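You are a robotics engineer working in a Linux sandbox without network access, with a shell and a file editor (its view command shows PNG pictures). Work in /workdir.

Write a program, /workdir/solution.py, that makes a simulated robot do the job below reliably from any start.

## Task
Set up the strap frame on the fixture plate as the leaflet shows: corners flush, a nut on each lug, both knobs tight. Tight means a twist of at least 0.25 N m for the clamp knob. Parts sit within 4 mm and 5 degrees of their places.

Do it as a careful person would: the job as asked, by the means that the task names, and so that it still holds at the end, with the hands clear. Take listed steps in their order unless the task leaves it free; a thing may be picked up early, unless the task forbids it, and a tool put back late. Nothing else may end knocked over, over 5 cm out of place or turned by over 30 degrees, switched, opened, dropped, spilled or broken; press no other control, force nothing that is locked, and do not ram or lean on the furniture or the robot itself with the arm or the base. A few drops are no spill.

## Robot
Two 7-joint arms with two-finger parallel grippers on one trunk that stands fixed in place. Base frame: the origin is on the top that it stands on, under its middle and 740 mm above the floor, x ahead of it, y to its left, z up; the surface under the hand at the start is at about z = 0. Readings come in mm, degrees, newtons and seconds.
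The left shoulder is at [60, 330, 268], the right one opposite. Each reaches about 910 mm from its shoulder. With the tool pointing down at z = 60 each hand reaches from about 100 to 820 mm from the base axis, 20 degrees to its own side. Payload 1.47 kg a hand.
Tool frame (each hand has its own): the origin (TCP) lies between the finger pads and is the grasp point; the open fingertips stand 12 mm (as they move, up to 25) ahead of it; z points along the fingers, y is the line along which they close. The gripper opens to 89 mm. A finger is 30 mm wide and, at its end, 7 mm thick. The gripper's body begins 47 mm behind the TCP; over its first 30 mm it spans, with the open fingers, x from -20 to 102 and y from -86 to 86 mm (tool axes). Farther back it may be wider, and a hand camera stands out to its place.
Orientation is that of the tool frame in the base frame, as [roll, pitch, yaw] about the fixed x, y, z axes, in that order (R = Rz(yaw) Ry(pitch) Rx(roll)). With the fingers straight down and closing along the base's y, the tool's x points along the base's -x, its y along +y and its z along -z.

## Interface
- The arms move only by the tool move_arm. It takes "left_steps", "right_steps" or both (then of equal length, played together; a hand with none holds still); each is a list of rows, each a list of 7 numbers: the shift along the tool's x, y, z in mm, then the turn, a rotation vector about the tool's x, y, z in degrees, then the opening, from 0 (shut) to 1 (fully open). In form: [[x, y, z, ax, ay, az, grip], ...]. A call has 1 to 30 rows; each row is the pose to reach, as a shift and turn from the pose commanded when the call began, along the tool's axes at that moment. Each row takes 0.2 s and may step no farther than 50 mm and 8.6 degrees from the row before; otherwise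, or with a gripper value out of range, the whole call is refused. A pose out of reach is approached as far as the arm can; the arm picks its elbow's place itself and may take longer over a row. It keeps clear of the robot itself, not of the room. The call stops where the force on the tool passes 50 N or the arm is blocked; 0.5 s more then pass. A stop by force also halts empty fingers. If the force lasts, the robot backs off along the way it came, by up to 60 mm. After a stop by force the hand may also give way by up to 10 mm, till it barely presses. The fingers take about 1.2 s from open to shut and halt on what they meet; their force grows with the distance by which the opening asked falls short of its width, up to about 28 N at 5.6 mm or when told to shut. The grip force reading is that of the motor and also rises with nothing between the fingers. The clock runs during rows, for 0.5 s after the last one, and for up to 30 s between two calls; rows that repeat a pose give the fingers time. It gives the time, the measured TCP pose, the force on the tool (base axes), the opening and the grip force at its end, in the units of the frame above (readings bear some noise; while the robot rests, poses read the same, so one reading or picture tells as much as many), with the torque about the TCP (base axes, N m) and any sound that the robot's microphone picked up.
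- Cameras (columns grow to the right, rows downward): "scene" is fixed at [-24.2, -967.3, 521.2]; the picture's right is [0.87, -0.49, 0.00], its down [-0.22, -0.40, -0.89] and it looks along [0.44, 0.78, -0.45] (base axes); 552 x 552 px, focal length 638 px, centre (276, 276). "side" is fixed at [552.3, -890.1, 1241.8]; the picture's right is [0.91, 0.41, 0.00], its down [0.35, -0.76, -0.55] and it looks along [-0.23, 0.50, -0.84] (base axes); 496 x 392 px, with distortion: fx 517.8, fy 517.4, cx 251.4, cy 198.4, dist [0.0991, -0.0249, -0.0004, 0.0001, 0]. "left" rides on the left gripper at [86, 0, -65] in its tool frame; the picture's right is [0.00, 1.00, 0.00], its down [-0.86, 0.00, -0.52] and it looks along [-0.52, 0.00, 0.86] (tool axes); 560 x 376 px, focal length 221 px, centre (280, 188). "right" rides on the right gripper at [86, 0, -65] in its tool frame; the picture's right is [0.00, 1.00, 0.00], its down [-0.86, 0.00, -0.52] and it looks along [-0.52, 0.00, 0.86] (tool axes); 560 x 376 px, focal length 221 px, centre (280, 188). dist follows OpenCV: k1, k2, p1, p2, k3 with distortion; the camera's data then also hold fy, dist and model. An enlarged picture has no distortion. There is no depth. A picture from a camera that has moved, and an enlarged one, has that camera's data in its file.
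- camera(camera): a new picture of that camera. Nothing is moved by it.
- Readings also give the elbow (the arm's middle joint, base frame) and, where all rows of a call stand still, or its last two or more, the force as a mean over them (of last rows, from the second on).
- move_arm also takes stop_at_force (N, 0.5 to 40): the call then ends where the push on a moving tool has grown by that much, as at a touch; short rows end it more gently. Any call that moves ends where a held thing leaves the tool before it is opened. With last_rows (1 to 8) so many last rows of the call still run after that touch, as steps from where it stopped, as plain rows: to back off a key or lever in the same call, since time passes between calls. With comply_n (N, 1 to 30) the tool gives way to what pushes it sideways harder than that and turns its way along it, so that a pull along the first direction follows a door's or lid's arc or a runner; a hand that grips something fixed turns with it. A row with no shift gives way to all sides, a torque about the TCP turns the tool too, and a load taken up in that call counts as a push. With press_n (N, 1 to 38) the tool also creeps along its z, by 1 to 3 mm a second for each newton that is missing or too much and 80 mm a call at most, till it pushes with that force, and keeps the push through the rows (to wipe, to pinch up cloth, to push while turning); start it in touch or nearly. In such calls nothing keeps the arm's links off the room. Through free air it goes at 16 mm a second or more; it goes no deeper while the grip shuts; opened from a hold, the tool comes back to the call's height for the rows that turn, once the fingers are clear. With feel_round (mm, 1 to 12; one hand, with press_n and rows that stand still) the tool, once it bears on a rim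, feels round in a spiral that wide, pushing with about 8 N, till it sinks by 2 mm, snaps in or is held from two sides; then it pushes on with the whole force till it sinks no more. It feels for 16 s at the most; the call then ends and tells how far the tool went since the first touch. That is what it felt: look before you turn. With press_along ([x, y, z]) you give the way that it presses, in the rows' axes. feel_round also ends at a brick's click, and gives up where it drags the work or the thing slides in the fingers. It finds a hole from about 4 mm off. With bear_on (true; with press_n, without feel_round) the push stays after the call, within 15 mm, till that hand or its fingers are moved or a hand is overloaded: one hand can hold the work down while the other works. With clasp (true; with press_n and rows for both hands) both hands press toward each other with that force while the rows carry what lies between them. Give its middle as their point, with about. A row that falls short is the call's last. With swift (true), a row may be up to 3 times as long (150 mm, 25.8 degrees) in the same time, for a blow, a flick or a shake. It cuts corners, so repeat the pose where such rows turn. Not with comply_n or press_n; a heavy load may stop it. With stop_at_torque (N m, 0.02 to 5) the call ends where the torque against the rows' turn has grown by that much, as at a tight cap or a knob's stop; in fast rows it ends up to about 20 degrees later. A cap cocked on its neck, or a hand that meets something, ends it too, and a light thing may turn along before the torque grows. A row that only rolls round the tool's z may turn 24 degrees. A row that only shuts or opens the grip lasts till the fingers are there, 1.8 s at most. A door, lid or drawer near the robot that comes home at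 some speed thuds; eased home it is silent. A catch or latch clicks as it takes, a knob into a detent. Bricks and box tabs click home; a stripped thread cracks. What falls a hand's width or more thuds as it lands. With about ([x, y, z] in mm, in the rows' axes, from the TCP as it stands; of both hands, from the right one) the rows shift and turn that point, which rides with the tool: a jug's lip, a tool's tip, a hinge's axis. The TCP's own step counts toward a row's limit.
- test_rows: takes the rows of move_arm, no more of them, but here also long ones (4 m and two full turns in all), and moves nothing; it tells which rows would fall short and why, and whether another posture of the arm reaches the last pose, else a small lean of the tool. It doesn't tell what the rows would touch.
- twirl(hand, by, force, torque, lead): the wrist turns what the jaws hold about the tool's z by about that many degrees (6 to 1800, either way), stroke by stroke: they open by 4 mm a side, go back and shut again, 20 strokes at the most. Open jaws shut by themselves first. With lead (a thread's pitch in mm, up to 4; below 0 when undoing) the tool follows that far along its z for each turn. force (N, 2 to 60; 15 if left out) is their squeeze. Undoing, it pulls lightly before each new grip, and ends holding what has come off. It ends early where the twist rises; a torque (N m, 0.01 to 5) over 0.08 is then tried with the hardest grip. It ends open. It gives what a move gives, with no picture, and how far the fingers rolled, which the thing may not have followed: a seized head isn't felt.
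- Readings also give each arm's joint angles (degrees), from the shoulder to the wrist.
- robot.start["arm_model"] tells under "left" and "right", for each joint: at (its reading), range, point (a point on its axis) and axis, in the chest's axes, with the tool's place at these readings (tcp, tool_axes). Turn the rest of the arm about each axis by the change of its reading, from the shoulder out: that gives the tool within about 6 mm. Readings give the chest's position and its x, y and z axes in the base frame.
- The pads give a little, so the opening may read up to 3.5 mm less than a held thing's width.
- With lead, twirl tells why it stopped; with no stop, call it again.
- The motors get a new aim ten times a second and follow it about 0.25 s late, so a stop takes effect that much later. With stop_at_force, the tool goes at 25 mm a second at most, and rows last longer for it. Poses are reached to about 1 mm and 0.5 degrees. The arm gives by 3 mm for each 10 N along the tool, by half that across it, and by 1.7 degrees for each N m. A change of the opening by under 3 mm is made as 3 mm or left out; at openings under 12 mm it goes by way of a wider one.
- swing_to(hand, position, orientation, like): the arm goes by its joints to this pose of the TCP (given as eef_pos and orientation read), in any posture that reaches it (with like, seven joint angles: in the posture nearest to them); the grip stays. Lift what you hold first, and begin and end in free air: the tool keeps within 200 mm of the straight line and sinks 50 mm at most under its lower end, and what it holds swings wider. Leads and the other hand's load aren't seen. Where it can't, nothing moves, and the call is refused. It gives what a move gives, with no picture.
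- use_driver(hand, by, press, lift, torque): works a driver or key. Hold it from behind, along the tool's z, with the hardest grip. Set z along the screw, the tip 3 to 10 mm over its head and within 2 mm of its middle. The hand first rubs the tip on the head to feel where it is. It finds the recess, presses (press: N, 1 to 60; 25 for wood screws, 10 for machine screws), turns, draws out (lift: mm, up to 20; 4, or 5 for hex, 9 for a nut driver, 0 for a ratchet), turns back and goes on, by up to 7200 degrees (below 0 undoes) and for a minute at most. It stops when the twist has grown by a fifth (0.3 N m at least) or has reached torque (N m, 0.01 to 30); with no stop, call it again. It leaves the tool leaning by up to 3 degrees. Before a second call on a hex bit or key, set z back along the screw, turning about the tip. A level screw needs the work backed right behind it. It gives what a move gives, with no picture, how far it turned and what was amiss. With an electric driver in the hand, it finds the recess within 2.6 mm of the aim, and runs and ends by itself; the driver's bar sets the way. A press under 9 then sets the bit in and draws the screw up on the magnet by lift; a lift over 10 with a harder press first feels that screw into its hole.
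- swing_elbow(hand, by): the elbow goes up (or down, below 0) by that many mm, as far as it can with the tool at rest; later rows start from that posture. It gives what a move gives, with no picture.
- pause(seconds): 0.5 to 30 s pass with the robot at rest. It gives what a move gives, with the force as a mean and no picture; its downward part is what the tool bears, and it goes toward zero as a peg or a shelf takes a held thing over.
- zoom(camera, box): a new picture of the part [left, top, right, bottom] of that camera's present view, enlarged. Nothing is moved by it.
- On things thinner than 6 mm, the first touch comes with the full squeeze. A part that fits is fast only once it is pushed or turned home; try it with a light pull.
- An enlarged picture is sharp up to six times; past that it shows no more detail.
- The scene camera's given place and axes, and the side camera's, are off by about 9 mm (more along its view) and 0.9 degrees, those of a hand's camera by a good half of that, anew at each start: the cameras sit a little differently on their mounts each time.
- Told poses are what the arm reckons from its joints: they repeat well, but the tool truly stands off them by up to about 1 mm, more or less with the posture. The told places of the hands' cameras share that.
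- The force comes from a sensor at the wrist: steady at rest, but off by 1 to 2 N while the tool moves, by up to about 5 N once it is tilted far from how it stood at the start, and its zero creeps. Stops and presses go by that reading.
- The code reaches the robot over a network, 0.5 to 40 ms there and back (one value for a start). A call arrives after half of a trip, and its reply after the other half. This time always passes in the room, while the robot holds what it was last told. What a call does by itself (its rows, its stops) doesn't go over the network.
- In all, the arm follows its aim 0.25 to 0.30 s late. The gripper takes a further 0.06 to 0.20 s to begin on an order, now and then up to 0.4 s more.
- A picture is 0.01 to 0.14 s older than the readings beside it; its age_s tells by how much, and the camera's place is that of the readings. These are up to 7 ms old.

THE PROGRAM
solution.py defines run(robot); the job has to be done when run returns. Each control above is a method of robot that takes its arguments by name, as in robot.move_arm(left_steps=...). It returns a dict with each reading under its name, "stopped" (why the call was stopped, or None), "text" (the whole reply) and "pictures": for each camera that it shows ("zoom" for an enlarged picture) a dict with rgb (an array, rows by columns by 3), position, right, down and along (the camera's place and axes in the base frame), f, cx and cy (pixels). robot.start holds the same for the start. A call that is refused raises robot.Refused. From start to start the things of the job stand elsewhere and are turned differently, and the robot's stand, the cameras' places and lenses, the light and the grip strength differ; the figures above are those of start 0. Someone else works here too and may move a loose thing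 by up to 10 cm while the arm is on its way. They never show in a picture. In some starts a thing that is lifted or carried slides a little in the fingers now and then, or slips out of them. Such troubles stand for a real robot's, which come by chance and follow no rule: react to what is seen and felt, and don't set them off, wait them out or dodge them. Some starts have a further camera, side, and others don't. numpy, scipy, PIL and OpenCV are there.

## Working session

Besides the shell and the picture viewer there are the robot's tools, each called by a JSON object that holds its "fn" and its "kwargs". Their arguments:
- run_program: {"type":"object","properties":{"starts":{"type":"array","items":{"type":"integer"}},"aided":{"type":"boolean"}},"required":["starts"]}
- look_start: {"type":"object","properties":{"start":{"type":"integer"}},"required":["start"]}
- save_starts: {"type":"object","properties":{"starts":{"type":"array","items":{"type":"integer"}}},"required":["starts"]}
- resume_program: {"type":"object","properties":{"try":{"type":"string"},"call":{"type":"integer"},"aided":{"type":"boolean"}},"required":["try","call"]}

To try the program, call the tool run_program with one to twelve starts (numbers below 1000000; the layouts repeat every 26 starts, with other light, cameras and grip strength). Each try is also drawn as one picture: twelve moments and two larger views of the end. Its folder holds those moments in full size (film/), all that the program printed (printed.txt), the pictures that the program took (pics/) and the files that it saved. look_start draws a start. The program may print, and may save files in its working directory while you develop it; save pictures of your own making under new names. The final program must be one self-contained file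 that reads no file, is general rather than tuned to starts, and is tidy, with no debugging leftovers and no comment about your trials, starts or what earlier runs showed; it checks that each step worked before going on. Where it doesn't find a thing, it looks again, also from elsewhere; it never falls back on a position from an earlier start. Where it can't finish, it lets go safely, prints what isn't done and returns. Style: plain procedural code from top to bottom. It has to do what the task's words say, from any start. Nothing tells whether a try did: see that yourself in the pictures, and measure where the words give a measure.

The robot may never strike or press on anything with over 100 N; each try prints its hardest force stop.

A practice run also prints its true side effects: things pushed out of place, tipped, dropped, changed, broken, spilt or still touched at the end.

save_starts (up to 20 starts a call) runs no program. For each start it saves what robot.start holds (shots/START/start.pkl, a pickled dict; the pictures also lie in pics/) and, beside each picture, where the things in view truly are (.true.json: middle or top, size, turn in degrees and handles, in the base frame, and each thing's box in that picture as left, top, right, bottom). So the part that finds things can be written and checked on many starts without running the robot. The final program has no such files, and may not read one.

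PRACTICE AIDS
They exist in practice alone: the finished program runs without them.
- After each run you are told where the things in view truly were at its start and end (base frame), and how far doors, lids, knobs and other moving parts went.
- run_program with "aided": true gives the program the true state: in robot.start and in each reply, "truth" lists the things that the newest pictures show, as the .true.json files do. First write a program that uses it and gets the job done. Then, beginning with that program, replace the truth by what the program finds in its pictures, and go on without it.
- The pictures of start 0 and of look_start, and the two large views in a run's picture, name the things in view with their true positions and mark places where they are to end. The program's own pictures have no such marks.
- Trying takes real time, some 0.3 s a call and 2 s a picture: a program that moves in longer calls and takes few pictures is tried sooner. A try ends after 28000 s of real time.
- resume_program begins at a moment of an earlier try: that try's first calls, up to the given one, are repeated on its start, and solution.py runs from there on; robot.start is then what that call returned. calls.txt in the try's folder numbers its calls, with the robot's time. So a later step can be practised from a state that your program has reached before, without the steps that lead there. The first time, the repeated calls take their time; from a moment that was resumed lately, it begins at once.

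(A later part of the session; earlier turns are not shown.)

{"fn": "run_program", "kwargs": {"starts": [156,157,158,159,160,161,162,163,164,168]}}

```text
start 156: the program ran to its end; ended at 1839 s after 1206 calls; force stops 0; side effects: none; picture: runs/029_start156/film.png
truly, at the start (base frame, mm): stop pin middle [518.0, -474.0, 21.0], turned 152.0 degrees; stop pin middle [166.0, -380.0, 21.0], turned 32.0 degrees; stop pin middle [111.0, -239.0, 21.0], turned -64.0 degrees; stop pin middle [85.0, -447.0, 21.0], turned -146.0 degrees; locating pin middle [269.0, -565.0, 24.0], turned -17.0 degrees; strap lug middle [411.0, -352.0, 18.0], turned -90.0 degrees; weld nut middle [355.0, -324.0, 5.0], turned 120.0 degrees; long frame tube middle [248.0, 184.0, 13.0], turned -90.0 degrees; short frame tube middle [403.0, 197.0, 13.0], turned 45.0 degrees; clamp bar middle [432.0, 92.0, 5.0], turned 50.0 degrees; thick washer middle [411.0, -472.0, 18.0], turned -90.0 degrees; locating pin middle [492.0, -366.0, 24.0], turned -65.0 degrees; strap lug middle [411.0, -414.0, 18.0], turned -90.0 degrees; weld nut middle [455.0, -188.0, 5.0], turned -83.0 degrees; long frame tube middle [446.0, 280.0, 13.0], turned -172.0 degrees; short frame tube middle [91.0, -49.0, 13.0], turned -149.0 degrees
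truly, at the end (base frame, mm): stop pin middle [256.0, -45.0, 27.0], turned -152.0 degrees; stop pin middle [256.0, -195.0, 27.0], turned -17.0 degrees; stop pin middle [406.0, -195.0, 27.0], turned -106.0 degrees; stop pin middle [406.0, -45.0, 27.0], turned -26.0 degrees; locating pin middle [306.0, -245.0, 28.0], turned 51.0 degrees; strap lug middle [356.0, 5.0, 21.0], turned 90.0 degrees; weld nut middle [306.0, -245.0, 29.0], turned -90.0 degrees; long frame tube middle [281.0, -120.0, 31.0], turned -90.0 degrees; short frame tube middle [331.0, -211.0, 31.0], turned 90.0 degrees; clamp bar middle [331.0, -70.0, 48.0], turned 90.0 degrees; thick washer middle [331.0, -70.0, 55.0], turned 44.0 degrees; locating pin middle [356.0, 5.0, 28.0], turned -19.0 degrees; strap lug middle [306.0, -244.0, 21.0], turned 90.0 degrees; weld nut middle [356.0, 5.0, 29.0], turned -30.0 degrees; long frame tube middle [381.0, -120.0, 31.0], turned 90.0 degrees; short frame tube middle [332.0, -29.0, 31.0], turned 90.0 degrees
Trying again: the stop pin is not where it was.
Trying again: the stop pin has slipped out of the fingers.
Trying again: the left arm does not reach there.
The frame is set up and both knobs are tight.

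start 157: the program ran to its end; ended at 1741 s after 1178 calls; force stops 0; side effects: none; picture: runs/029_start157/film.png
truly, at the start (base frame, mm): stop pin middle [498.0, -216.0, 21.0], turned -63.0 degrees; stop pin middle [461.0, -63.0, 21.0], turned 127.0 degrees; stop pin middle [218.0, -167.0, 21.0], turned -52.0 degrees; stop pin middle [414.0, -461.0, 21.0], turned -54.0 degrees; locating pin middle [216.0, -437.0, 24.0], turned 120.0 degrees; strap lug middle [361.0, -202.0, 18.0], turned -90.0 degrees; weld nut middle [386.0, -148.0, 5.0], turned -168.0 degrees; long frame tube middle [156.0, 233.0, 13.0], turned -172.0 degrees; short frame tube middle [451.0, 126.0, 13.0], turned -103.0 degrees; clamp bar middle [470.0, 426.0, 5.0], turned -56.0 degrees; thick washer middle [361.0, -322.0, 18.0], turned -90.0 degrees; locating pin middle [98.0, -151.0, 24.0], turned 178.0 degrees; strap lug middle [361.0, -264.0, 18.0], turned -90.0 degrees; weld nut middle [449.0, -180.0, 5.0], turned -116.0 degrees; long frame tube middle [222.0, 457.0, 13.0], turned 47.0 degrees; short frame tube middle [442.0, 215.0, 13.0], turned -22.0 degrees
truly, at the end (base frame, mm): stop pin middle [206.0, 105.0, 27.0], turned 21.0 degrees; stop pin middle [356.0, -45.0, 27.0], turned 124.0 degrees; stop pin middle [356.0, 105.0, 27.0], turned -11.0 degrees; stop pin middle [206.0, -45.0, 27.0], turned -165.0 degrees; locating pin middle [306.0, 155.0, 28.0], turned -150.0 degrees; strap lug middle [306.0, 156.0, 21.0], turned -90.0 degrees; weld nut middle [306.0, 156.0, 29.0], turned 150.0 degrees; long frame tube middle [331.0, 30.0, 31.0], turned 90.0 degrees; short frame tube middle [281.0, 122.0, 31.0], turned 90.0 degrees; clamp bar middle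 [281.0, -20.0, 48.0], turned -90.0 degrees; thick washer middle [281.0, 80.0, 55.0], turned -108.0 degrees; strap lug middle [256.0, -94.0, 21.0], turned -91.0 degrees; weld nut middle [255.0, -94.0, 29.0], turned -150.0 degrees; long frame tube middle [231.0, 31.0, 31.0], turned -90.0 degrees; short frame tube middle [281.0, -60.0, 31.0], turned -90.0 degrees; clamp bar middle [282.0, 81.0, 48.0], turned -90.0 degrees
Trying again: the stop pin is not where it was.
Trying again: the lug has slipped out of the fingers.
The frame is set up and both knobs are tight.

start 158: the program ran to its end; ended at 1470 s after 917 calls; force stops 0; side effects: none; picture: runs/029_start158/film.png
truly, at the start (base frame, mm): stop pin middle [217.0, -360.0, 21.0], turned 127.0 degrees; stop pin middle [104.0, -518.0, 21.0], turned 0.0 degrees; stop pin middle [357.0, -595.0, 21.0], turned 90.0 degrees; stop pin middle [184.0, -169.0, 21.0], turned -10.0 degrees; locating pin middle [141.0, -217.0, 24.0], turned -128.0 degrees; strap lug middle [411.0, -352.0, 18.0], turned -90.0 degrees; weld nut middle [533.0, -534.0, 5.0], turned -142.0 degrees; long frame tube middle [324.0, 361.0, 13.0], turned -2.0 degrees; short frame tube middle [493.0, 237.0, 13.0], turned -27.0 degrees; clamp bar middle [479.0, 83.0, 5.0], turned -85.0 degrees; thick washer middle [411.0, -472.0, 18.0], turned -90.0 degrees; locating pin middle [530.0, -223.0, 24.0], turned -178.0 degrees; strap lug middle [411.0, -414.0, 18.0], turned -90.0 degrees; weld nut middle [485.0, -211.0, 5.0], turned 123.0 degrees; long frame tube middle [346.0, 166.0, 13.0], turned -14.0 degrees; short frame tube middle [506.0, -37.0, 13.0], turned -177.0 degrees
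truly, at the end (base frame, mm): stop pin middle [256.0, -45.0, 27.0], turned -169.0 degrees; stop pin middle [406.0, -45.0, 27.0], turned 122.0 degrees; stop pin middle [406.0, -195.0, 27.0], turned 142.0 degrees; stop pin middle [256.0, -195.0, 27.0], turned -8.0 degrees; locating pin middle [306.0, -245.0, 28.0], turned 178.0 degrees; strap lug middle [356.0, 5.0, 21.0], turned 90.0 degrees; weld nut middle [356.0, 5.0, 29.0], turned 30.0 degrees; long frame tube middle [281.0, -119.0, 31.0], turned -90.0 degrees; short frame tube middle [331.0, -211.0, 31.0], turned -90.0 degrees; clamp bar middle [331.0, -170.0, 48.0], turned -90.0 degrees; thick washer middle [331.0, -70.0, 55.0], turned 45.0 degrees; locating pin middle [356.0, 5.0, 28.0], turned -169.0 degrees; strap lug middle [306.0, -245.0, 21.0], turned 89.0 degrees; weld nut middle [305.0, -245.0, 29.0], turned 150.0 degrees; long frame tube middle [381.0, -121.0, 31.0], turned -90.0 degrees; short frame tube middle [331.0, -30.0, 31.0], turned -90.0 degrees
Trying again: the knob is not where it was.
The frame is set up and both knobs are tight.

start 159: the program ran to its end; ended at 1827 s after 1226 calls; force stops 0; side effects: none; picture: runs/029_start159/film.png
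truly, at the start (base frame, mm): stop pin middle [474.0, -273.0, 12.0], turned 86.0 degrees; stop pin middle [216.0, -196.0, 21.0], turned -44.0 degrees; stop pin middle [495.0, -479.0, 21.0], turned -11.0 degrees; stop pin middle [111.0, -186.0, 21.0], turned 93.0 degrees; locating pin middle [491.0, -125.0, 24.0], turned 72.0 degrees; strap lug middle [411.0, -352.0, 18.0], turned -90.0 degrees; weld nut middle [154.0, -180.0, 5.0], turned -126.0 degrees; long frame tube middle [103.0, 218.0, 13.0], turned -166.0 degrees; short frame tube middle [526.0, 173.0, 13.0], turned -81.0 degrees; clamp bar middle [406.0, 223.0, 5.0], turned 20.0 degrees; thick washer middle [411.0, -472.0, 18.0], turned -90.0 degrees; locating pin middle [627.0, -435.0, 24.0], turned 44.0 degrees; strap lug middle [411.0, -414.0, 18.0], turned -90.0 degrees; weld nut middle [478.0, -411.0, 5.0], turned -22.0 degrees; long frame tube middle [410.0, 337.0, 13.0], turned 178.0 degrees; short frame tube middle [161.0, 19.0, 13.0], turned -175.0 degrees
truly, at the end (base frame, mm): stop pin middle [256.0, -45.0, 27.0], turned -4.0 degrees; stop pin middle [406.0, -45.0, 27.0], turned -20.0 degrees; stop pin middle [256.0, -195.0, 27.0], turned 24.0 degrees; stop pin middle [406.0, -195.0, 27.0], turned -26.0 degrees; locating pin middle [306.0, -245.0, 28.0], turned 47.0 degrees; strap lug middle [356.0, 4.0, 21.0], turned 90.0 degrees; weld nut middle [306.0, -245.0, 29.0], turned -150.0 degrees; long frame tube middle [381.0, -121.0, 31.0], turned -90.0 degrees; short frame tube middle [331.0, -29.0, 31.0], turned 90.0 degrees; clamp bar middle [331.0, -70.0, 48.0], turned 90.0 degrees; thick washer middle [331.0, -170.0, 55.0], turned 30.0 degrees; locating pin middle [356.0, 5.0, 28.0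], turned 79.0 degrees; strap lug middle [306.0, -245.0, 21.0], turned 90.0 degrees; weld nut middle [356.0, 5.0, 29.0], turned 90.0 degrees; long frame tube middle [281.0, -119.0, 31.0], turned 90.0 degrees; short frame tube middle [332.0, -211.0, 31.0], turned 90.0 degrees
Trying again: the stop pin has slipped out of the fingers.
Trying again: the stop pin has slipped out of the fingers.
Trying again: the short tube has slipped out of the fingers.
The frame is set up and both knobs are tight.

start 160: the program ran to its end; ended at 1423 s after 863 calls; force stops 0; side effects: none; picture: runs/029_start160/film.png
truly, at the start (base frame, mm): stop pin middle [196.0, -153.0, 21.0], turned -138.0 degrees; stop pin middle [276.0, -256.0, 21.0], turned 94.0 degrees; stop pin middle [303.0, -314.0, 21.0], turned -65.0 degrees; stop pin middle [161.0, 113.0, 21.0], turned -100.0 degrees; locating pin middle [561.0, -196.0, 24.0], turned -167.0 degrees; strap lug middle [411.0, -52.0, 18.0], turned -90.0 degrees; weld nut middle [576.0, -49.0, 5.0], turned -68.0 degrees; long frame tube middle [166.0, 491.0, 13.0], turned 128.0 degrees; short frame tube middle [473.0, 556.0, 13.0], turned 85.0 degrees; clamp bar middle [410.0, 484.0, 5.0], turned 77.0 degrees; thick washer middle [411.0, -172.0, 18.0], turned -90.0 degrees; locating pin middle [191.0, -212.0, 24.0], turned 116.0 degrees; strap lug middle [411.0, -114.0, 18.0], turned -90.0 degrees; weld nut middle [355.0, -3.0, 5.0], turned 115.0 degrees; long frame tube middle [272.0, 470.0, 13.0], turned -92.0 degrees; short frame tube middle [381.0, 682.0, 13.0], turned -10.0 degrees
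truly, at the end (base frame, mm): stop pin middle [406.0, 105.0, 27.0], turned -96.0 degrees; stop pin middle [256.0, 105.0, 27.0], turned 119.0 degrees; stop pin middle [256.0, 255.0, 27.0], turned 176.0 degrees; stop pin middle [406.0, 255.0, 27.0], turned -114.0 degrees; locating pin middle [306.0, 55.0, 28.0], turned 146.0 degrees; strap lug middle [356.0, 305.0, 21.0], turned -90.0 degrees; weld nut middle [306.0, 56.0, 29.0], turned 30.0 degrees; long frame tube middle [281.0, 180.0, 31.0], turned -90.0 degrees; short frame tube middle [331.0, 272.0, 31.0], turned 90.0 degrees; clamp bar middle [332.0, 230.0, 48.0], turned 90.0 degrees; thick washer middle [331.0, 230.0, 55.0], turned -121.0 degrees; locating pin middle [356.0, 305.0, 28.0], turned 120.0 degrees; strap lug middle [306.0, 55.0, 21.0], turned -90.0 degrees; weld nut middle [356.0, 304.0, 29.0], turned -150.0 degrees; long frame tube middle [381.0, 180.0, 31.0], turned 90.0 degrees; short frame tube middle [332.0, 89.0, 31.0], turned -90.0 degrees
The frame is set up and both knobs are tight.

start 161: the program ran to its end; ended at 1645 s after 1088 calls; force stops 0; side effects: none; picture: runs/029_start161/film.png
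truly, at the start (base frame, mm): stop pin middle [71.0, -193.0, 21.0], turned 78.0 degrees; stop pin middle [369.0, -80.0, 15.0], turned -36.0 degrees; stop pin middle [96.0, 29.0, 21.0], turned 111.0 degrees; stop pin middle [489.0, 1.0, 21.0], turned -134.0 degrees; locating pin middle [325.0, -256.0, 24.0], turned -79.0 degrees; strap lug middle [417.0, -49.0, 18.0], turned -73.0 degrees; weld nut middle [495.0, 206.0, 5.0], turned -10.0 degrees; long frame tube middle [146.0, 427.0, 13.0], turned 176.0 degrees; short frame tube middle [325.0, 633.0, 13.0], turned 23.0 degrees; clamp bar middle [546.0, 481.0, 5.0], turned 54.0 degrees; thick washer middle [411.0, -172.0, 18.0], turned -90.0 degrees; locating pin middle [480.0, -204.0, 24.0], turned -4.0 degrees; strap lug middle [411.0, -114.0, 18.0], turned -89.0 degrees; weld nut middle [127.0, -188.0, 5.0], turned 149.0 degrees; long frame tube middle [388.0, 464.0, 13.0], turned 107.0 degrees; short frame tube middle [230.0, 577.0, 13.0], turned -80.0 degrees
truly, at the end (base frame, mm): stop pin middle [256.0, 255.0, 27.0], turned 31.0 degrees; stop pin middle [256.0, 105.0, 27.0], turned 63.0 degrees; stop pin middle [406.0, 255.0, 27.0], turned 79.0 degrees; stop pin middle [406.0, 105.0, 27.0], turned -124.0 degrees; locating pin middle [356.0, 305.0, 28.0], turned -8.0 degrees; strap lug middle [307.0, 56.0, 21.0], turned -90.0 degrees; weld nut middle [357.0, 305.0, 29.0], turned -30.0 degrees; long frame tube middle [382.0, 180.0, 31.0], turned 90.0 degrees; short frame tube middle [330.0, 89.0, 31.0], turned -90.0 degrees; clamp bar middle [332.0, 131.0, 48.0], turned -90.0 degrees; thick washer middle [331.0, 230.0, 55.0], turned -119.0 degrees; locating pin middle [306.0, 55.0, 28.0], turned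 10.0 degrees; strap lug middle [357.0, 305.0, 21.0], turned -90.0 degrees; long frame tube middle [281.0, 181.0, 31.0], turned -90.0 degrees; short frame tube middle [331.0, 272.0, 31.0], turned -90.0 degrees; clamp bar middle [331.0, 231.0, 48.0], turned 90.0 degrees
Trying again: the right arm does not reach there.
Trying again: the stop pin is not where it was.
The frame is set up and both knobs are tight.

start 162: the program ran to its end; ended at 1776 s after 1156 calls; force stops 0; side effects: none; picture: runs/029_start162/film.png
truly, at the start (base frame, mm): stop pin middle [541.0, -300.0, 21.0], turned -125.0 degrees; stop pin middle [500.0, -107.0, 21.0], turned 117.0 degrees; stop pin middle [170.0, -360.0, 21.0], turned -91.0 degrees; stop pin middle [532.0, -502.0, 21.0], turned -100.0 degrees; locating pin middle [130.0, -108.0, 24.0], turned 162.0 degrees; strap lug middle [411.0, -252.0, 18.0], turned -90.0 degrees; weld nut middle [142.0, -68.0, 5.0], turned 160.0 degrees; long frame tube middle [96.0, 168.0, 13.0], turned -154.0 degrees; short frame tube middle [487.0, 363.0, 13.0], turned 77.0 degrees; clamp bar middle [489.0, 270.0, 5.0], turned -104.0 degrees; thick washer middle [411.0, -372.0, 18.0], turned -90.0 degrees; locating pin middle [134.0, 54.0, 24.0], turned -176.0 degrees; strap lug middle [411.0, -314.0, 18.0], turned -90.0 degrees; weld nut middle [513.0, -231.0, 5.0], turned -105.0 degrees; long frame tube middle [307.0, 267.0, 13.0], turned -82.0 degrees; short frame tube middle [408.0, 352.0, 13.0], turned 3.0 degrees
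truly, at the end (base frame, mm): stop pin middle [256.0, -95.0, 27.0], turned 169.0 degrees; stop pin middle [406.0, 55.0, 27.0], turned 130.0 degrees; stop pin middle [256.0, 55.0, 27.0], turned -11.0 degrees; stop pin middle [406.0, -95.0, 27.0], turned 98.0 degrees; locating pin middle [306.0, -145.0, 28.0], turned 172.0 degrees; strap lug middle [356.0, 106.0, 21.0], turned -90.0 degrees; long frame tube middle [280.0, -20.0, 31.0], turned 90.0 degrees; short frame tube middle [331.0, 71.0, 31.0], turned 90.0 degrees; clamp bar middle [331.0, -71.0, 48.0], turned -90.0 degrees; thick washer middle [331.0, 30.0, 55.0], turned 50.0 degrees; locating pin middle [356.0, 105.0, 28.0], turned 164.0 degrees; strap lug middle [306.0, -146.0, 21.0], turned -90.0 degrees; weld nut middle [306.0, -145.0, 29.0], turned -28.0 degrees; long frame tube middle [381.0, -21.0, 31.0], turned -90.0 degrees; short frame tube middle [331.0, -112.0, 31.0], turned -90.0 degrees; clamp bar middle [331.0, 30.0, 48.0], turned -90.0 degrees
Trying again: the stop pin has slipped out of the fingers.
Trying again: the left arm does not reach there.
Trying again: the left arm does not reach there.
Trying again: the left arm does not reach there.
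Trying again: the left arm does not reach there.
The frame is set up and both knobs are tight.

start 163: the program ran to its end; ended at 1549 s after 980 calls; force stops 0; side effects: none; picture: runs/029_start163/film.png
truly, at the start (base frame, mm): stop pin middle [162.0, 26.0, 21.0], turned -7.0 degrees; stop pin middle [503.0, -361.0, 21.0], turned 163.0 degrees; stop pin middle [351.0, -496.0, 21.0], turned 22.0 degrees; stop pin middle [165.0, -443.0, 21.0], turned -50.0 degrees; locating pin middle [250.0, -439.0, 24.0], turned -58.0 degrees; strap lug middle [411.0, -252.0, 18.0], turned -90.0 degrees; weld nut middle [488.0, -248.0, 5.0], turned -77.0 degrees; long frame tube middle [168.0, 340.0, 13.0], turned 95.0 degrees; short frame tube middle [389.0, 246.0, 13.0], turned 149.0 degrees; clamp bar middle [489.0, 147.0, 5.0], turned -86.0 degrees; thick washer middle [411.0, -372.0, 18.0], turned -90.0 degrees; locating pin middle [195.0, -286.0, 24.0], turned 16.0 degrees; strap lug middle [411.0, -314.0, 18.0], turned -90.0 degrees; weld nut middle [467.0, -111.0, 5.0], turned 5.0 degrees; long frame tube middle [235.0, 173.0, 13.0], turned -170.0 degrees; short frame tube middle [449.0, 441.0, 13.0], turned -85.0 degrees
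truly, at the end (base frame, mm): stop pin middle [406.0, 55.0, 27.0], turned -30.0 degrees; stop pin middle [256.0, 55.0, 27.0], turned -125.0 degrees; stop pin middle [256.0, -95.0, 27.0], turned 101.0 degrees; stop pin middle [406.0, -95.0, 27.0], turned 32.0 degrees; locating pin middle [306.0, -145.0, 28.0], turned -2.0 degrees; strap lug middle [356.0, 105.0, 21.0], turned -90.0 degrees; weld nut middle [306.0, -145.0, 29.0], turned -30.0 degrees; long frame tube middle [281.0, -20.0, 31.0], turned -90.0 degrees; short frame tube middle [331.0, 71.0, 31.0], turned 90.0 degrees; clamp bar middle [332.0, 30.0, 48.0], turned -90.0 degrees; thick washer middle [331.0, 30.0, 55.0], turned 60.0 degrees; locating pin middle [356.0, 105.0, 28.0], turned -30.0 degrees; strap lug middle [306.0, -145.0, 21.0], turned -91.0 degrees; weld nut middle [356.0, 105.0, 29.0], turned 30.0 degrees; long frame tube middle [381.0, -20.0, 31.0], turned -90.0 degrees; short frame tube middle [331.0, -111.0, 31.0], turned -90.0 degrees
Trying again: the left arm does not reach there.
Trying again: the left arm does not reach there.
Trying again: the right arm does not reach there.
Trying again: the right arm does not reach there.
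The frame is set up and both knobs are tight.

start 164: the program ran to its end; ended at 1589 s after 1022 calls; force stops 0; side effects: none; picture: runs/029_start164/film.png
truly, at the start (base frame, mm): stop pin middle [150.0, -272.0, 21.0], turned -34.0 degrees; stop pin middle [489.0, -208.0, 21.0], turned 175.0 degrees; stop pin middle [262.0, -12.0, 21.0], turned 35.0 degrees; stop pin middle [114.0, -97.0, 21.0], turned -10.0 degrees; locating pin middle [156.0, 156.0, 24.0], turned -169.0 degrees; strap lug middle [411.0, -52.0, 18.0], turned -90.0 degrees; weld nut middle [553.0, -93.0, 5.0], turned -76.0 degrees; long frame tube middle [81.0, 491.0, 13.0], turned 131.0 degrees; short frame tube middle [346.0, 492.0, 13.0], turned -83.0 degrees; clamp bar middle [495.0, 184.0, 5.0], turned 39.0 degrees; thick washer middle [411.0, -172.0, 18.0], turned -90.0 degrees; locating pin middle [331.0, -327.0, 24.0], turned 51.0 degrees; strap lug middle [411.0, -114.0, 18.0], turned -90.0 degrees; weld nut middle [476.0, 73.0, 5.0], turned 155.0 degrees; long frame tube middle [227.0, 462.0, 13.0], turned -87.0 degrees; short frame tube middle [447.0, 456.0, 13.0], turned -14.0 degrees
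truly, at the end (base frame, mm): stop pin middle [406.0, 255.0, 27.0], turned -99.0 degrees; stop pin middle [406.0, 105.0, 27.0], turned -158.0 degrees; stop pin middle [256.0, 105.0, 27.0], turned 32.0 degrees; stop pin middle [256.0, 255.0, 27.0], turned -12.0 degrees; locating pin middle [356.0, 305.0, 28.0], turned 177.0 degrees; strap lug middle [306.0, 55.0, 21.0], turned -90.0 degrees; weld nut middle [306.0, 56.0, 29.0], turned -90.0 degrees; long frame tube middle [280.0, 181.0, 31.0], turned -90.0 degrees; short frame tube middle [331.0, 271.0, 31.0], turned -90.0 degrees; clamp bar middle [331.0, 130.0, 48.0], turned 90.0 degrees; thick washer middle [331.0, 230.0, 55.0], turned -119.0 degrees; locating pin middle [306.0, 55.0, 28.0], turned 79.0 degrees; strap lug middle [356.0, 305.0, 21.0], turned -90.0 degrees; weld nut middle [357.0, 305.0, 29.0], turned 150.0 degrees; long frame tube middle [381.0, 181.0, 31.0], turned 90.0 degrees; short frame tube middle [331.0, 88.0, 31.0], turned -90.0 degrees
Trying again: the locating pin has slipped out of the fingers.
The frame is set up and both knobs are tight.

start 168: the program ran to its end; ended at 1753 s after 1171 calls; force stops 0; side effects: none; picture: runs/029_start168/film.png
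truly, at the start (base frame, mm): stop pin middle [191.0, -287.0, 21.0], turned 164.0 degrees; stop pin middle [367.0, -250.0, 14.0], turned -146.0 degrees; stop pin middle [165.0, -46.0, 21.0], turned -140.0 degrees; stop pin middle [473.0, -350.0, 21.0], turned -14.0 degrees; locating pin middle [474.0, 46.0, 24.0], turned -59.0 degrees; strap lug middle [410.0, -155.0, 18.0], turned -91.0 degrees; weld nut middle [528.0, -22.0, 5.0], turned 2.0 degrees; long frame tube middle [256.0, 442.0, 13.0], turned -90.0 degrees; short frame tube middle [315.0, 341.0, 13.0], turned -150.0 degrees; clamp bar middle [512.0, 244.0, 5.0], turned -173.0 degrees; thick washer middle [411.0, -272.0, 18.0], turned -90.0 degrees; locating pin middle [568.0, -171.0, 24.0], turned -141.0 degrees; strap lug middle [411.0, -214.0, 18.0], turned -90.0 degrees; weld nut middle [496.0, 144.0, 5.0], turned -89.0 degrees; long frame tube middle [194.0, 261.0, 13.0], turned -93.0 degrees; short frame tube middle [367.0, 450.0, 13.0], turned 69.0 degrees
truly, at the end (base frame, mm): stop pin middle [256.0, 155.0, 27.0], turned -133.0 degrees; stop pin middle [256.0, 5.0, 27.0], turned 124.0 degrees; stop pin middle [406.0, 155.0, 27.0], turned -90.0 degrees; stop pin middle [406.0, 5.0, 27.0], turned 35.0 degrees; locating pin middle [356.0, 205.0, 28.0], turned -56.0 degrees; strap lug middle [306.0, -44.0, 21.0], turned -91.0 degrees; weld nut middle [306.0, -44.0, 29.0], turned 30.0 degrees; long frame tube middle [281.0, 81.0, 31.0], turned 90.0 degrees; short frame tube middle [331.0, -11.0, 31.0], turned -90.0 degrees; clamp bar middle [332.0, 130.0, 48.0], turned -90.0 degrees; thick washer middle [331.0, 30.0, 55.0], turned -119.0 degrees; locating pin middle [306.0, -45.0, 28.0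], turned -169.0 degrees; strap lug middle [356.0, 206.0, 21.0], turned -90.0 degrees; weld nut middle [356.0, 205.0, 29.0], turned -150.0 degrees; long frame tube middle [381.0, 80.0, 31.0], turned -90.0 degrees; short frame tube middle [331.0, 171.0, 31.0], turned 90.0 degrees
Trying again: the lug does not go into its place.
Trying again: the lug has slipped out of the fingers.
The frame is set up and both knobs are tight.
```

View /workdir/runs/029_start168/film.png

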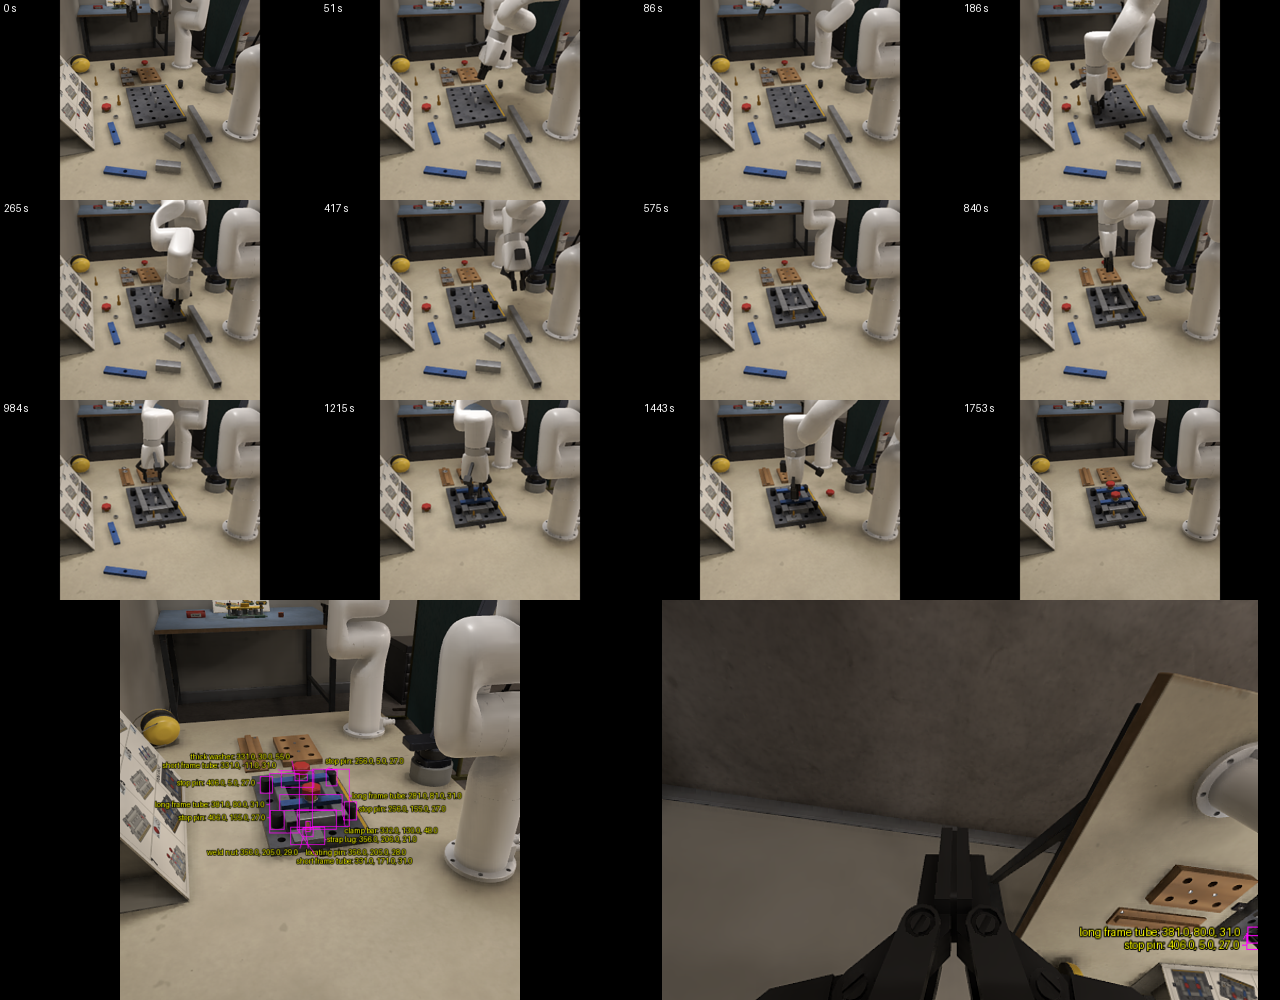

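```bash
cd /workdir; cat dev/p1_shapes.py
```

```text
"""Sets up the strap frame on the fixture plate, in the order of the leaflet.

Lengths are in mm and angles in degrees. A pose is a 4 x 4 matrix. A thing is a dict with its
kind and its pose; a kind's own origin lies under its middle, with z up as it is fitted.
"""
from functools import partial
from itertools import combinations
from types import SimpleNamespace

import cv2
import numpy as np
from numpy.linalg import inv, norm
from scipy.ndimage import binary_closing, binary_dilation, binary_opening, distance_transform_edt, maximum_filter1d
from scipy.optimize import least_squares
from scipy.sparse.csgraph import dijkstra
from scipy.spatial import ConvexHull, cKDTree
from scipy.spatial.transform import Rotation

job = SimpleNamespace()


class Trouble(Exception):
    """A step did not work."""


class Hopeless(Exception):
    """The job cannot be finished."""


# ---------------------------------------------------------------- poses

def turn(rotvec):
    return Rotation.from_rotvec(rotvec, degrees=True).as_matrix()


def rotvec_of(axes):
    return Rotation.from_matrix(axes).as_rotvec(degrees=True)


def pose(place=(0, 0, 0), axes=np.eye(3)):
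    T = np.eye(4)
    T[:3, :3], T[:3, 3] = axes, place
    return T


def flat(x, y, z=0, yaw=0):
    return pose((x, y, z), turn((0, 0, yaw)))


def raised(T, height):
    return flat(0, 0, height) @ T


def apply(T, points):
    return np.asarray(points) @ T[:3, :3].T + T[:3, 3]


def backed(T, distance):
    """A tool's pose moved up, square to the line on which the fingers close."""
    way = (0, 0, 1) - T[2, 1] * T[:3, 1]
    return pose(distance * way / norm(way)) @ T


def apart(A, B):
    """The distance and the angle between two poses."""
    return norm(A[:3, 3] - B[:3, 3]), norm(rotvec_of(A[:3, :3] @ B[:3, :3].T))


def heading(direction):
    return np.degrees(np.arctan2(direction[1], direction[0]))


def lean(T):
    """The angle between a pose's z and the vertical."""
    return np.degrees(np.arccos(np.clip(T[..., 2, 2], -1, 1)))


def hand_axes(yaw, tilt):
    """Fingers down, the camera on the side opposite to yaw and lifted by tilt."""
    return turn((0, 0, yaw)) @ turn((0, tilt, 0)) @ np.diag((-1.0, 1.0, -1.0))


# ---------------------------------------------------------------- shapes

def box(xs, ys, zs):
    return np.array([(x, y, z) for x in xs for y in ys for z in zs], float)


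def lathe(*profile, sides=40, at=(0, 0)):
    angles = np.arange(sides) * 2 * np.pi / sides
    return np.array([(at[0] + r * np.cos(a), at[1] + r * np.sin(a), z) for r, z in profile for a in angles])


def star_grip():
    angles = np.radians([lobe + off for lobe in range(0, 360, 60) for off in (-12, -6, 0, 6, 12)])
    radii = 18.3 + 1.7 * np.cos(6 * angles)
    return np.array([((r - inset) * np.cos(a), (r - inset) * np.sin(a), z)
                     for inset, z in ((0, 14.3), (0, 24.3), (3, 27.3)) for a, r in zip(angles, radii)])


def planes_of(piece):
    return np.unique(ConvexHull(piece).equations.round(5), axis=0)


def skin_of(piece, step):
    """Points spread over the surface of a convex piece."""
    points = []
    for a, b, c in piece[ConvexHull(piece).simplices]:
        n = int(max(norm(b - a), norm(c - a), norm(c - b)) / step) + 1
        u, v = np.nonzero(np.add.outer(np.arange(n + 1), np.arange(n + 1)) <= n)
        points.append(a + np.outer(u, b - a) / n + np.outer(v, c - a) / n)
    points = np.vstack(points)
    return points[np.unique(np.rint(points / step * 1.5), axis=0, return_index=True)[1]]


def by_y(points):
    return np.asfortranarray(points[points[:, 1].argsort()])


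def shape(pieces, rims=(), step=1.5, skin=3.0):
    """A model made of convex pieces, with its edges sampled; a hole's rim is its corners and the way it faces."""
    lines = [(a, b, facing, facing) for rim, facing in rims for a, b in zip(rim, np.roll(rim, 1, axis=0))]
    for piece in pieces:
        hull = ConvexHull(piece)
        for face, neighbours in enumerate(hull.neighbors):
            for corner, other in enumerate(neighbours):
                n1, n2 = hull.equations[face, :3], hull.equations[other, :3]
                if other > face and n1 @ n2 < 0.9999:
                    lines.append((*piece[np.delete(hull.simplices[face], corner)], n1, n2))
    edges = []
    for a, b, n1, n2 in lines:
        n = max(1, round(norm(b - a) / step))
        edges += [(a + (b - a) * (k + 0.5) / n, (b - a) / n, n1, n2) for k in range(n)]
    point, along, n1, n2 = np.array(edges, float).transpose(1, 0, 2)
    corners, bend = np.vstack(pieces), (n1 * n2).sum(1)
    middle = (corners.min(0) + corners.max(0)) / 2
    return dict(pieces=pieces, hulls=[planes_of(piece) for piece in pieces], corners=corners, middle=middle,
                radius=norm(corners - middle, axis=1).max(), bounds=(corners.min(0), corners.max(0)),
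                skin=np.vstack([skin_of(piece, skin) for piece in pieces] + [point[bend < 0.82]]),
                point=point, along=along, n1=n1, n2=n2,
                crease=np.where(bend > 0.99999, 1.0, np.where(bend < 0.82, 0.5, 0.0)))


def hole(at, z, radius, facing=1):
    return lathe((radius * 1.008, z), sides=24, at=at), (0, 0, facing)


def drilled(piece, radius, step=1.5):
    return shape([piece], [hole((0, 0), piece[:, 2].max(), radius), hole((0, 0), 0, radius, -1)], step)


def square_tube(length):
    arc = np.radians((0, 30, 60, 90))
    piece = np.array([(x, side * (10 + 2.5 * np.cos(a)), 12.5 + up * (10 + 2.5 * np.sin(a)))
                      for x in (-length / 2, length / 2) for side in (-1, 1) for up in (-1, 1) for a in arc])
    return shape([piece], [(box((end * length / 2,), (-10.5, 10.5), (2, 23))[[0, 1, 3, 2]], (end, 0, 0))
                           for end in (-1, 1)])


PLATE_TOP, STUD_TOP, PIN_TOP = 18, 50, 34
HOLES = [(x, y) for x in (-75, -25, 25, 75) for y in (-125, -75, -25, 25, 75, 125)]
STUDS = [(0, 50), (0, -50)]
PINS = [(25, 125), (-25, -125)]

SHAPES = {
    'plate': shape([box((-100, 100), (-150, 150), (-PLATE_TOP, 0))], [hole(at, 0, 8) for at in HOLES], 3, 4),
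    'plate fittings': shape([lathe((4.9, 0), (4.9, 48.5), (3.4, STUD_TOP), sides=16, at=at) for at in STUDS]
                            + [box((-12, 12), (side * 150, side * 172), (-PLATE_TOP, -8)) for side in (-1, 1)]
                            + [box((-98, -91), (-140, 140), (0, 0.3))]),
    'rack': shape([box((-52, 52), (-85, 85), (0, 15))],
                  [hole((x, y), 15, 8.4) for x in (-28, 28) for y in (-56, 0, 56)], 3),
    'rail': shape([box((-29, 29), (-109, 109), (0, 4)), box((-9, 9), (-102, 102), (4, 15))], step=3),
    'leaflet': shape([np.vstack([box((0, 4), (-214, 214), (2,)), box((139, 143), (-214, 214), (271,))])], (), 8, 12),
    'wall': shape([box((470, 500), (-900, 900), (0, 600))], (), 300, 30),
    'column': shape([lathe((64, 0), (64, 12), sides=24), lathe((50, 12), (50, 190), sides=24),
                     lathe((62, 190), (62, 330), sides=24), box((-100, -40), (-35, 35), (0, 70))], (), 20, 8),
    'stand': shape([lathe((52, 0), (52, 135), sides=24), lathe((30, 135), (30, 400), sides=12)], (), 20, 8),
    'clutter': shape([box((-7, 7), (-7, 7), (-120, 0))], (), 20, 7),
    'stop pin': shape([lathe((5.7, 0), (7.7, 1.8), (7.7, 11)),
                       lathe((11.7, 11), (12.5, 12), (12.5, 39.1), (10.5, 42))]),
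    'locating pin': shape([lathe((5.7, 0), (7.85, 2), (7.85, 14.2)), lathe((5.2, 14.2), (5.2, 18), (4, 20)),
                           lathe((4, 18), (4, 42.7), (2, 48))], step=1),
    'long tube': square_tube(208),
    'short tube': square_tube(72),
    'lug': drilled(box((-29, 29), (-20, 20), (0, 6)), 5.7),
    'nut': drilled(lathe((9.82, 0), (9.82, 9), sides=6), 4.2, 1),
    'bar': drilled(box((-62, 62), (-11, 11), (0, 10)), 5.6, 2),
    'washer': drilled(lathe((13.4, 0), (14, 0.6), (14, 4.4), (13.4, 5)), 6.2, 1),
    'knob': shape([star_grip(), lathe((9.4, 0), (9.4, 14.3))]),
}


def lying(kind, rotvec, period, level, slack=0):
    """A way to lie on a level top. After the period's turn it looks the same, at the level's height it is
    looked for, and let go within the slack's angle of it, it falls into it."""
    axes, model = turn(rotvec), SHAPES[kind]
    place = -axes @ model['middle']
    place[2] = -(model['corners'] @ axes[2]).min()
    return SimpleNamespace(pose=pose(place, axes), period=period, level=level, slack=slack)


COLOURS = {'rack': 'wood', 'rail': 'any', 'bar': 'blue', 'knob': 'red', 'stop pin': 'black', 'locating pin': 'brass'}

# For each kind, in the order in which they are looked for: the ways that it can lie, the fitted way first.
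WAYS = {kind: [lying(kind, *way) for way in ways] for kind, *ways in (
    ('rack', ((0, 0, 0), 180, 14)),
    ('rail', ((0, 0, 0), 180, 3)),
    ('bar', ((0, 0, 0), 180, 9, 56), ((90, 0, 0), 180, 20)),
    ('knob', ((0, 0, 0), 60, 23, 12), ((-55, 0, 0), 360, 17, 28), ((90, 0, 0), 360, 19), ((180, 0, 0), 60, 12, 20)),
    ('long tube', ((0, 0, 0), 180, 22, 30)),
    ('stop pin', ((0, 0, 0), 1, 36, 5), ((0, 90, 0), 360, 13, 25), ((180, 0, 0), 1, 27, 12)),
    ('locating pin', ((0, 0, 0), 1, 11, 8), ((0, 99.7, 0), 360, 6, 40)),
    ('lug', ((0, 0, 0), 180, 5, 60)),
    ('short tube', ((0, 0, 0), 180, 22, 30), ((0, 90, 0), 90, 68)),
    ('washer', ((0, 0, 0), 1, 4, 60), ((90, 0, 0), 180, 18)),
    ('nut', ((0, 0, 0), 60, 8, 56), ((90, 0, 0), 180, 9)))}

# For parts that look the same when rolled about their x: by what angle.
ROLLS = {'long tube': 90, 'short tube': 90, 'lug': 180, 'nut': 180, 'bar': 180, 'washer': 180}


def righted(kind, T):
    """Of the poses in which a kind fills the same space as in T, the one that is most nearly upright."""
    middle, rolls = pose(SHAPES[kind]['middle']), range(0, 360, ROLLS.get(kind, 360))
    return min((T @ middle @ pose(axes=turn((roll, 0, 0))) @ inv(middle) for roll in rolls), key=lean)


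# The leaflet's steps: the kind and its place on the plate.
PLAN = ([('stop pin', flat(x, y, -12)) for x in (75, -75) for y in (75, -75)]
        + [('locating pin', flat(x, y, -14)) for x, y in PINS]
        + [('long tube', flat(x, 0, 0, 90)) for x in (50, -50)]
        + [('short tube', flat(0, y)) for y in (91.2, -91.2)]
        + [('lug', flat(x, y)) for x, y in PINS]
        + [('nut', flat(x, y, 6)) for x, y in PINS]
        + [('bar', flat(x, y, 25)) for x, y in STUDS]
        + [('washer', flat(x, y, 35)) for x, y in STUDS]
        + [('knob', flat(x, y, 40)) for x, y in STUDS])


def finger_reach(width):
    """How far the fingertips stand ahead of the TCP; they swing on an arc."""
    return np.sqrt(52.6 ** 2 - ((width - 20) / 2) ** 2) - 27.3


def finger_boxes(inner, outer):
    """Both fingers as (low, high) corners in the tool's frame, for all openings from inner to outer."""
    tip, back = finger_reach(np.clip(20, inner, outer)), min(finger_reach(inner), finger_reach(outer))
    sections = ((15, 7, back - 41, tip), (9, 14, back - 41, tip - 7.7), (14, 24, back - 54, tip - 41),
                (13, 43, -75, back - 54))
    return [np.sort([(-half, side * inner / 2, low), (half, side * (outer / 2 + thick), high)], axis=0)
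            for half, thick, low, high in sections for side in (-1, 1)]


BODY_BOXES = [np.array(corners, float) for corners in (
    ((-25, -50, -75), (25, 50, -47)), ((-54, -50, -150), (40, 50, -72)), ((20, -24, -115), (103, 24, -47)),
    ((-46, -46, -290), (46, 46, -150)))]
```

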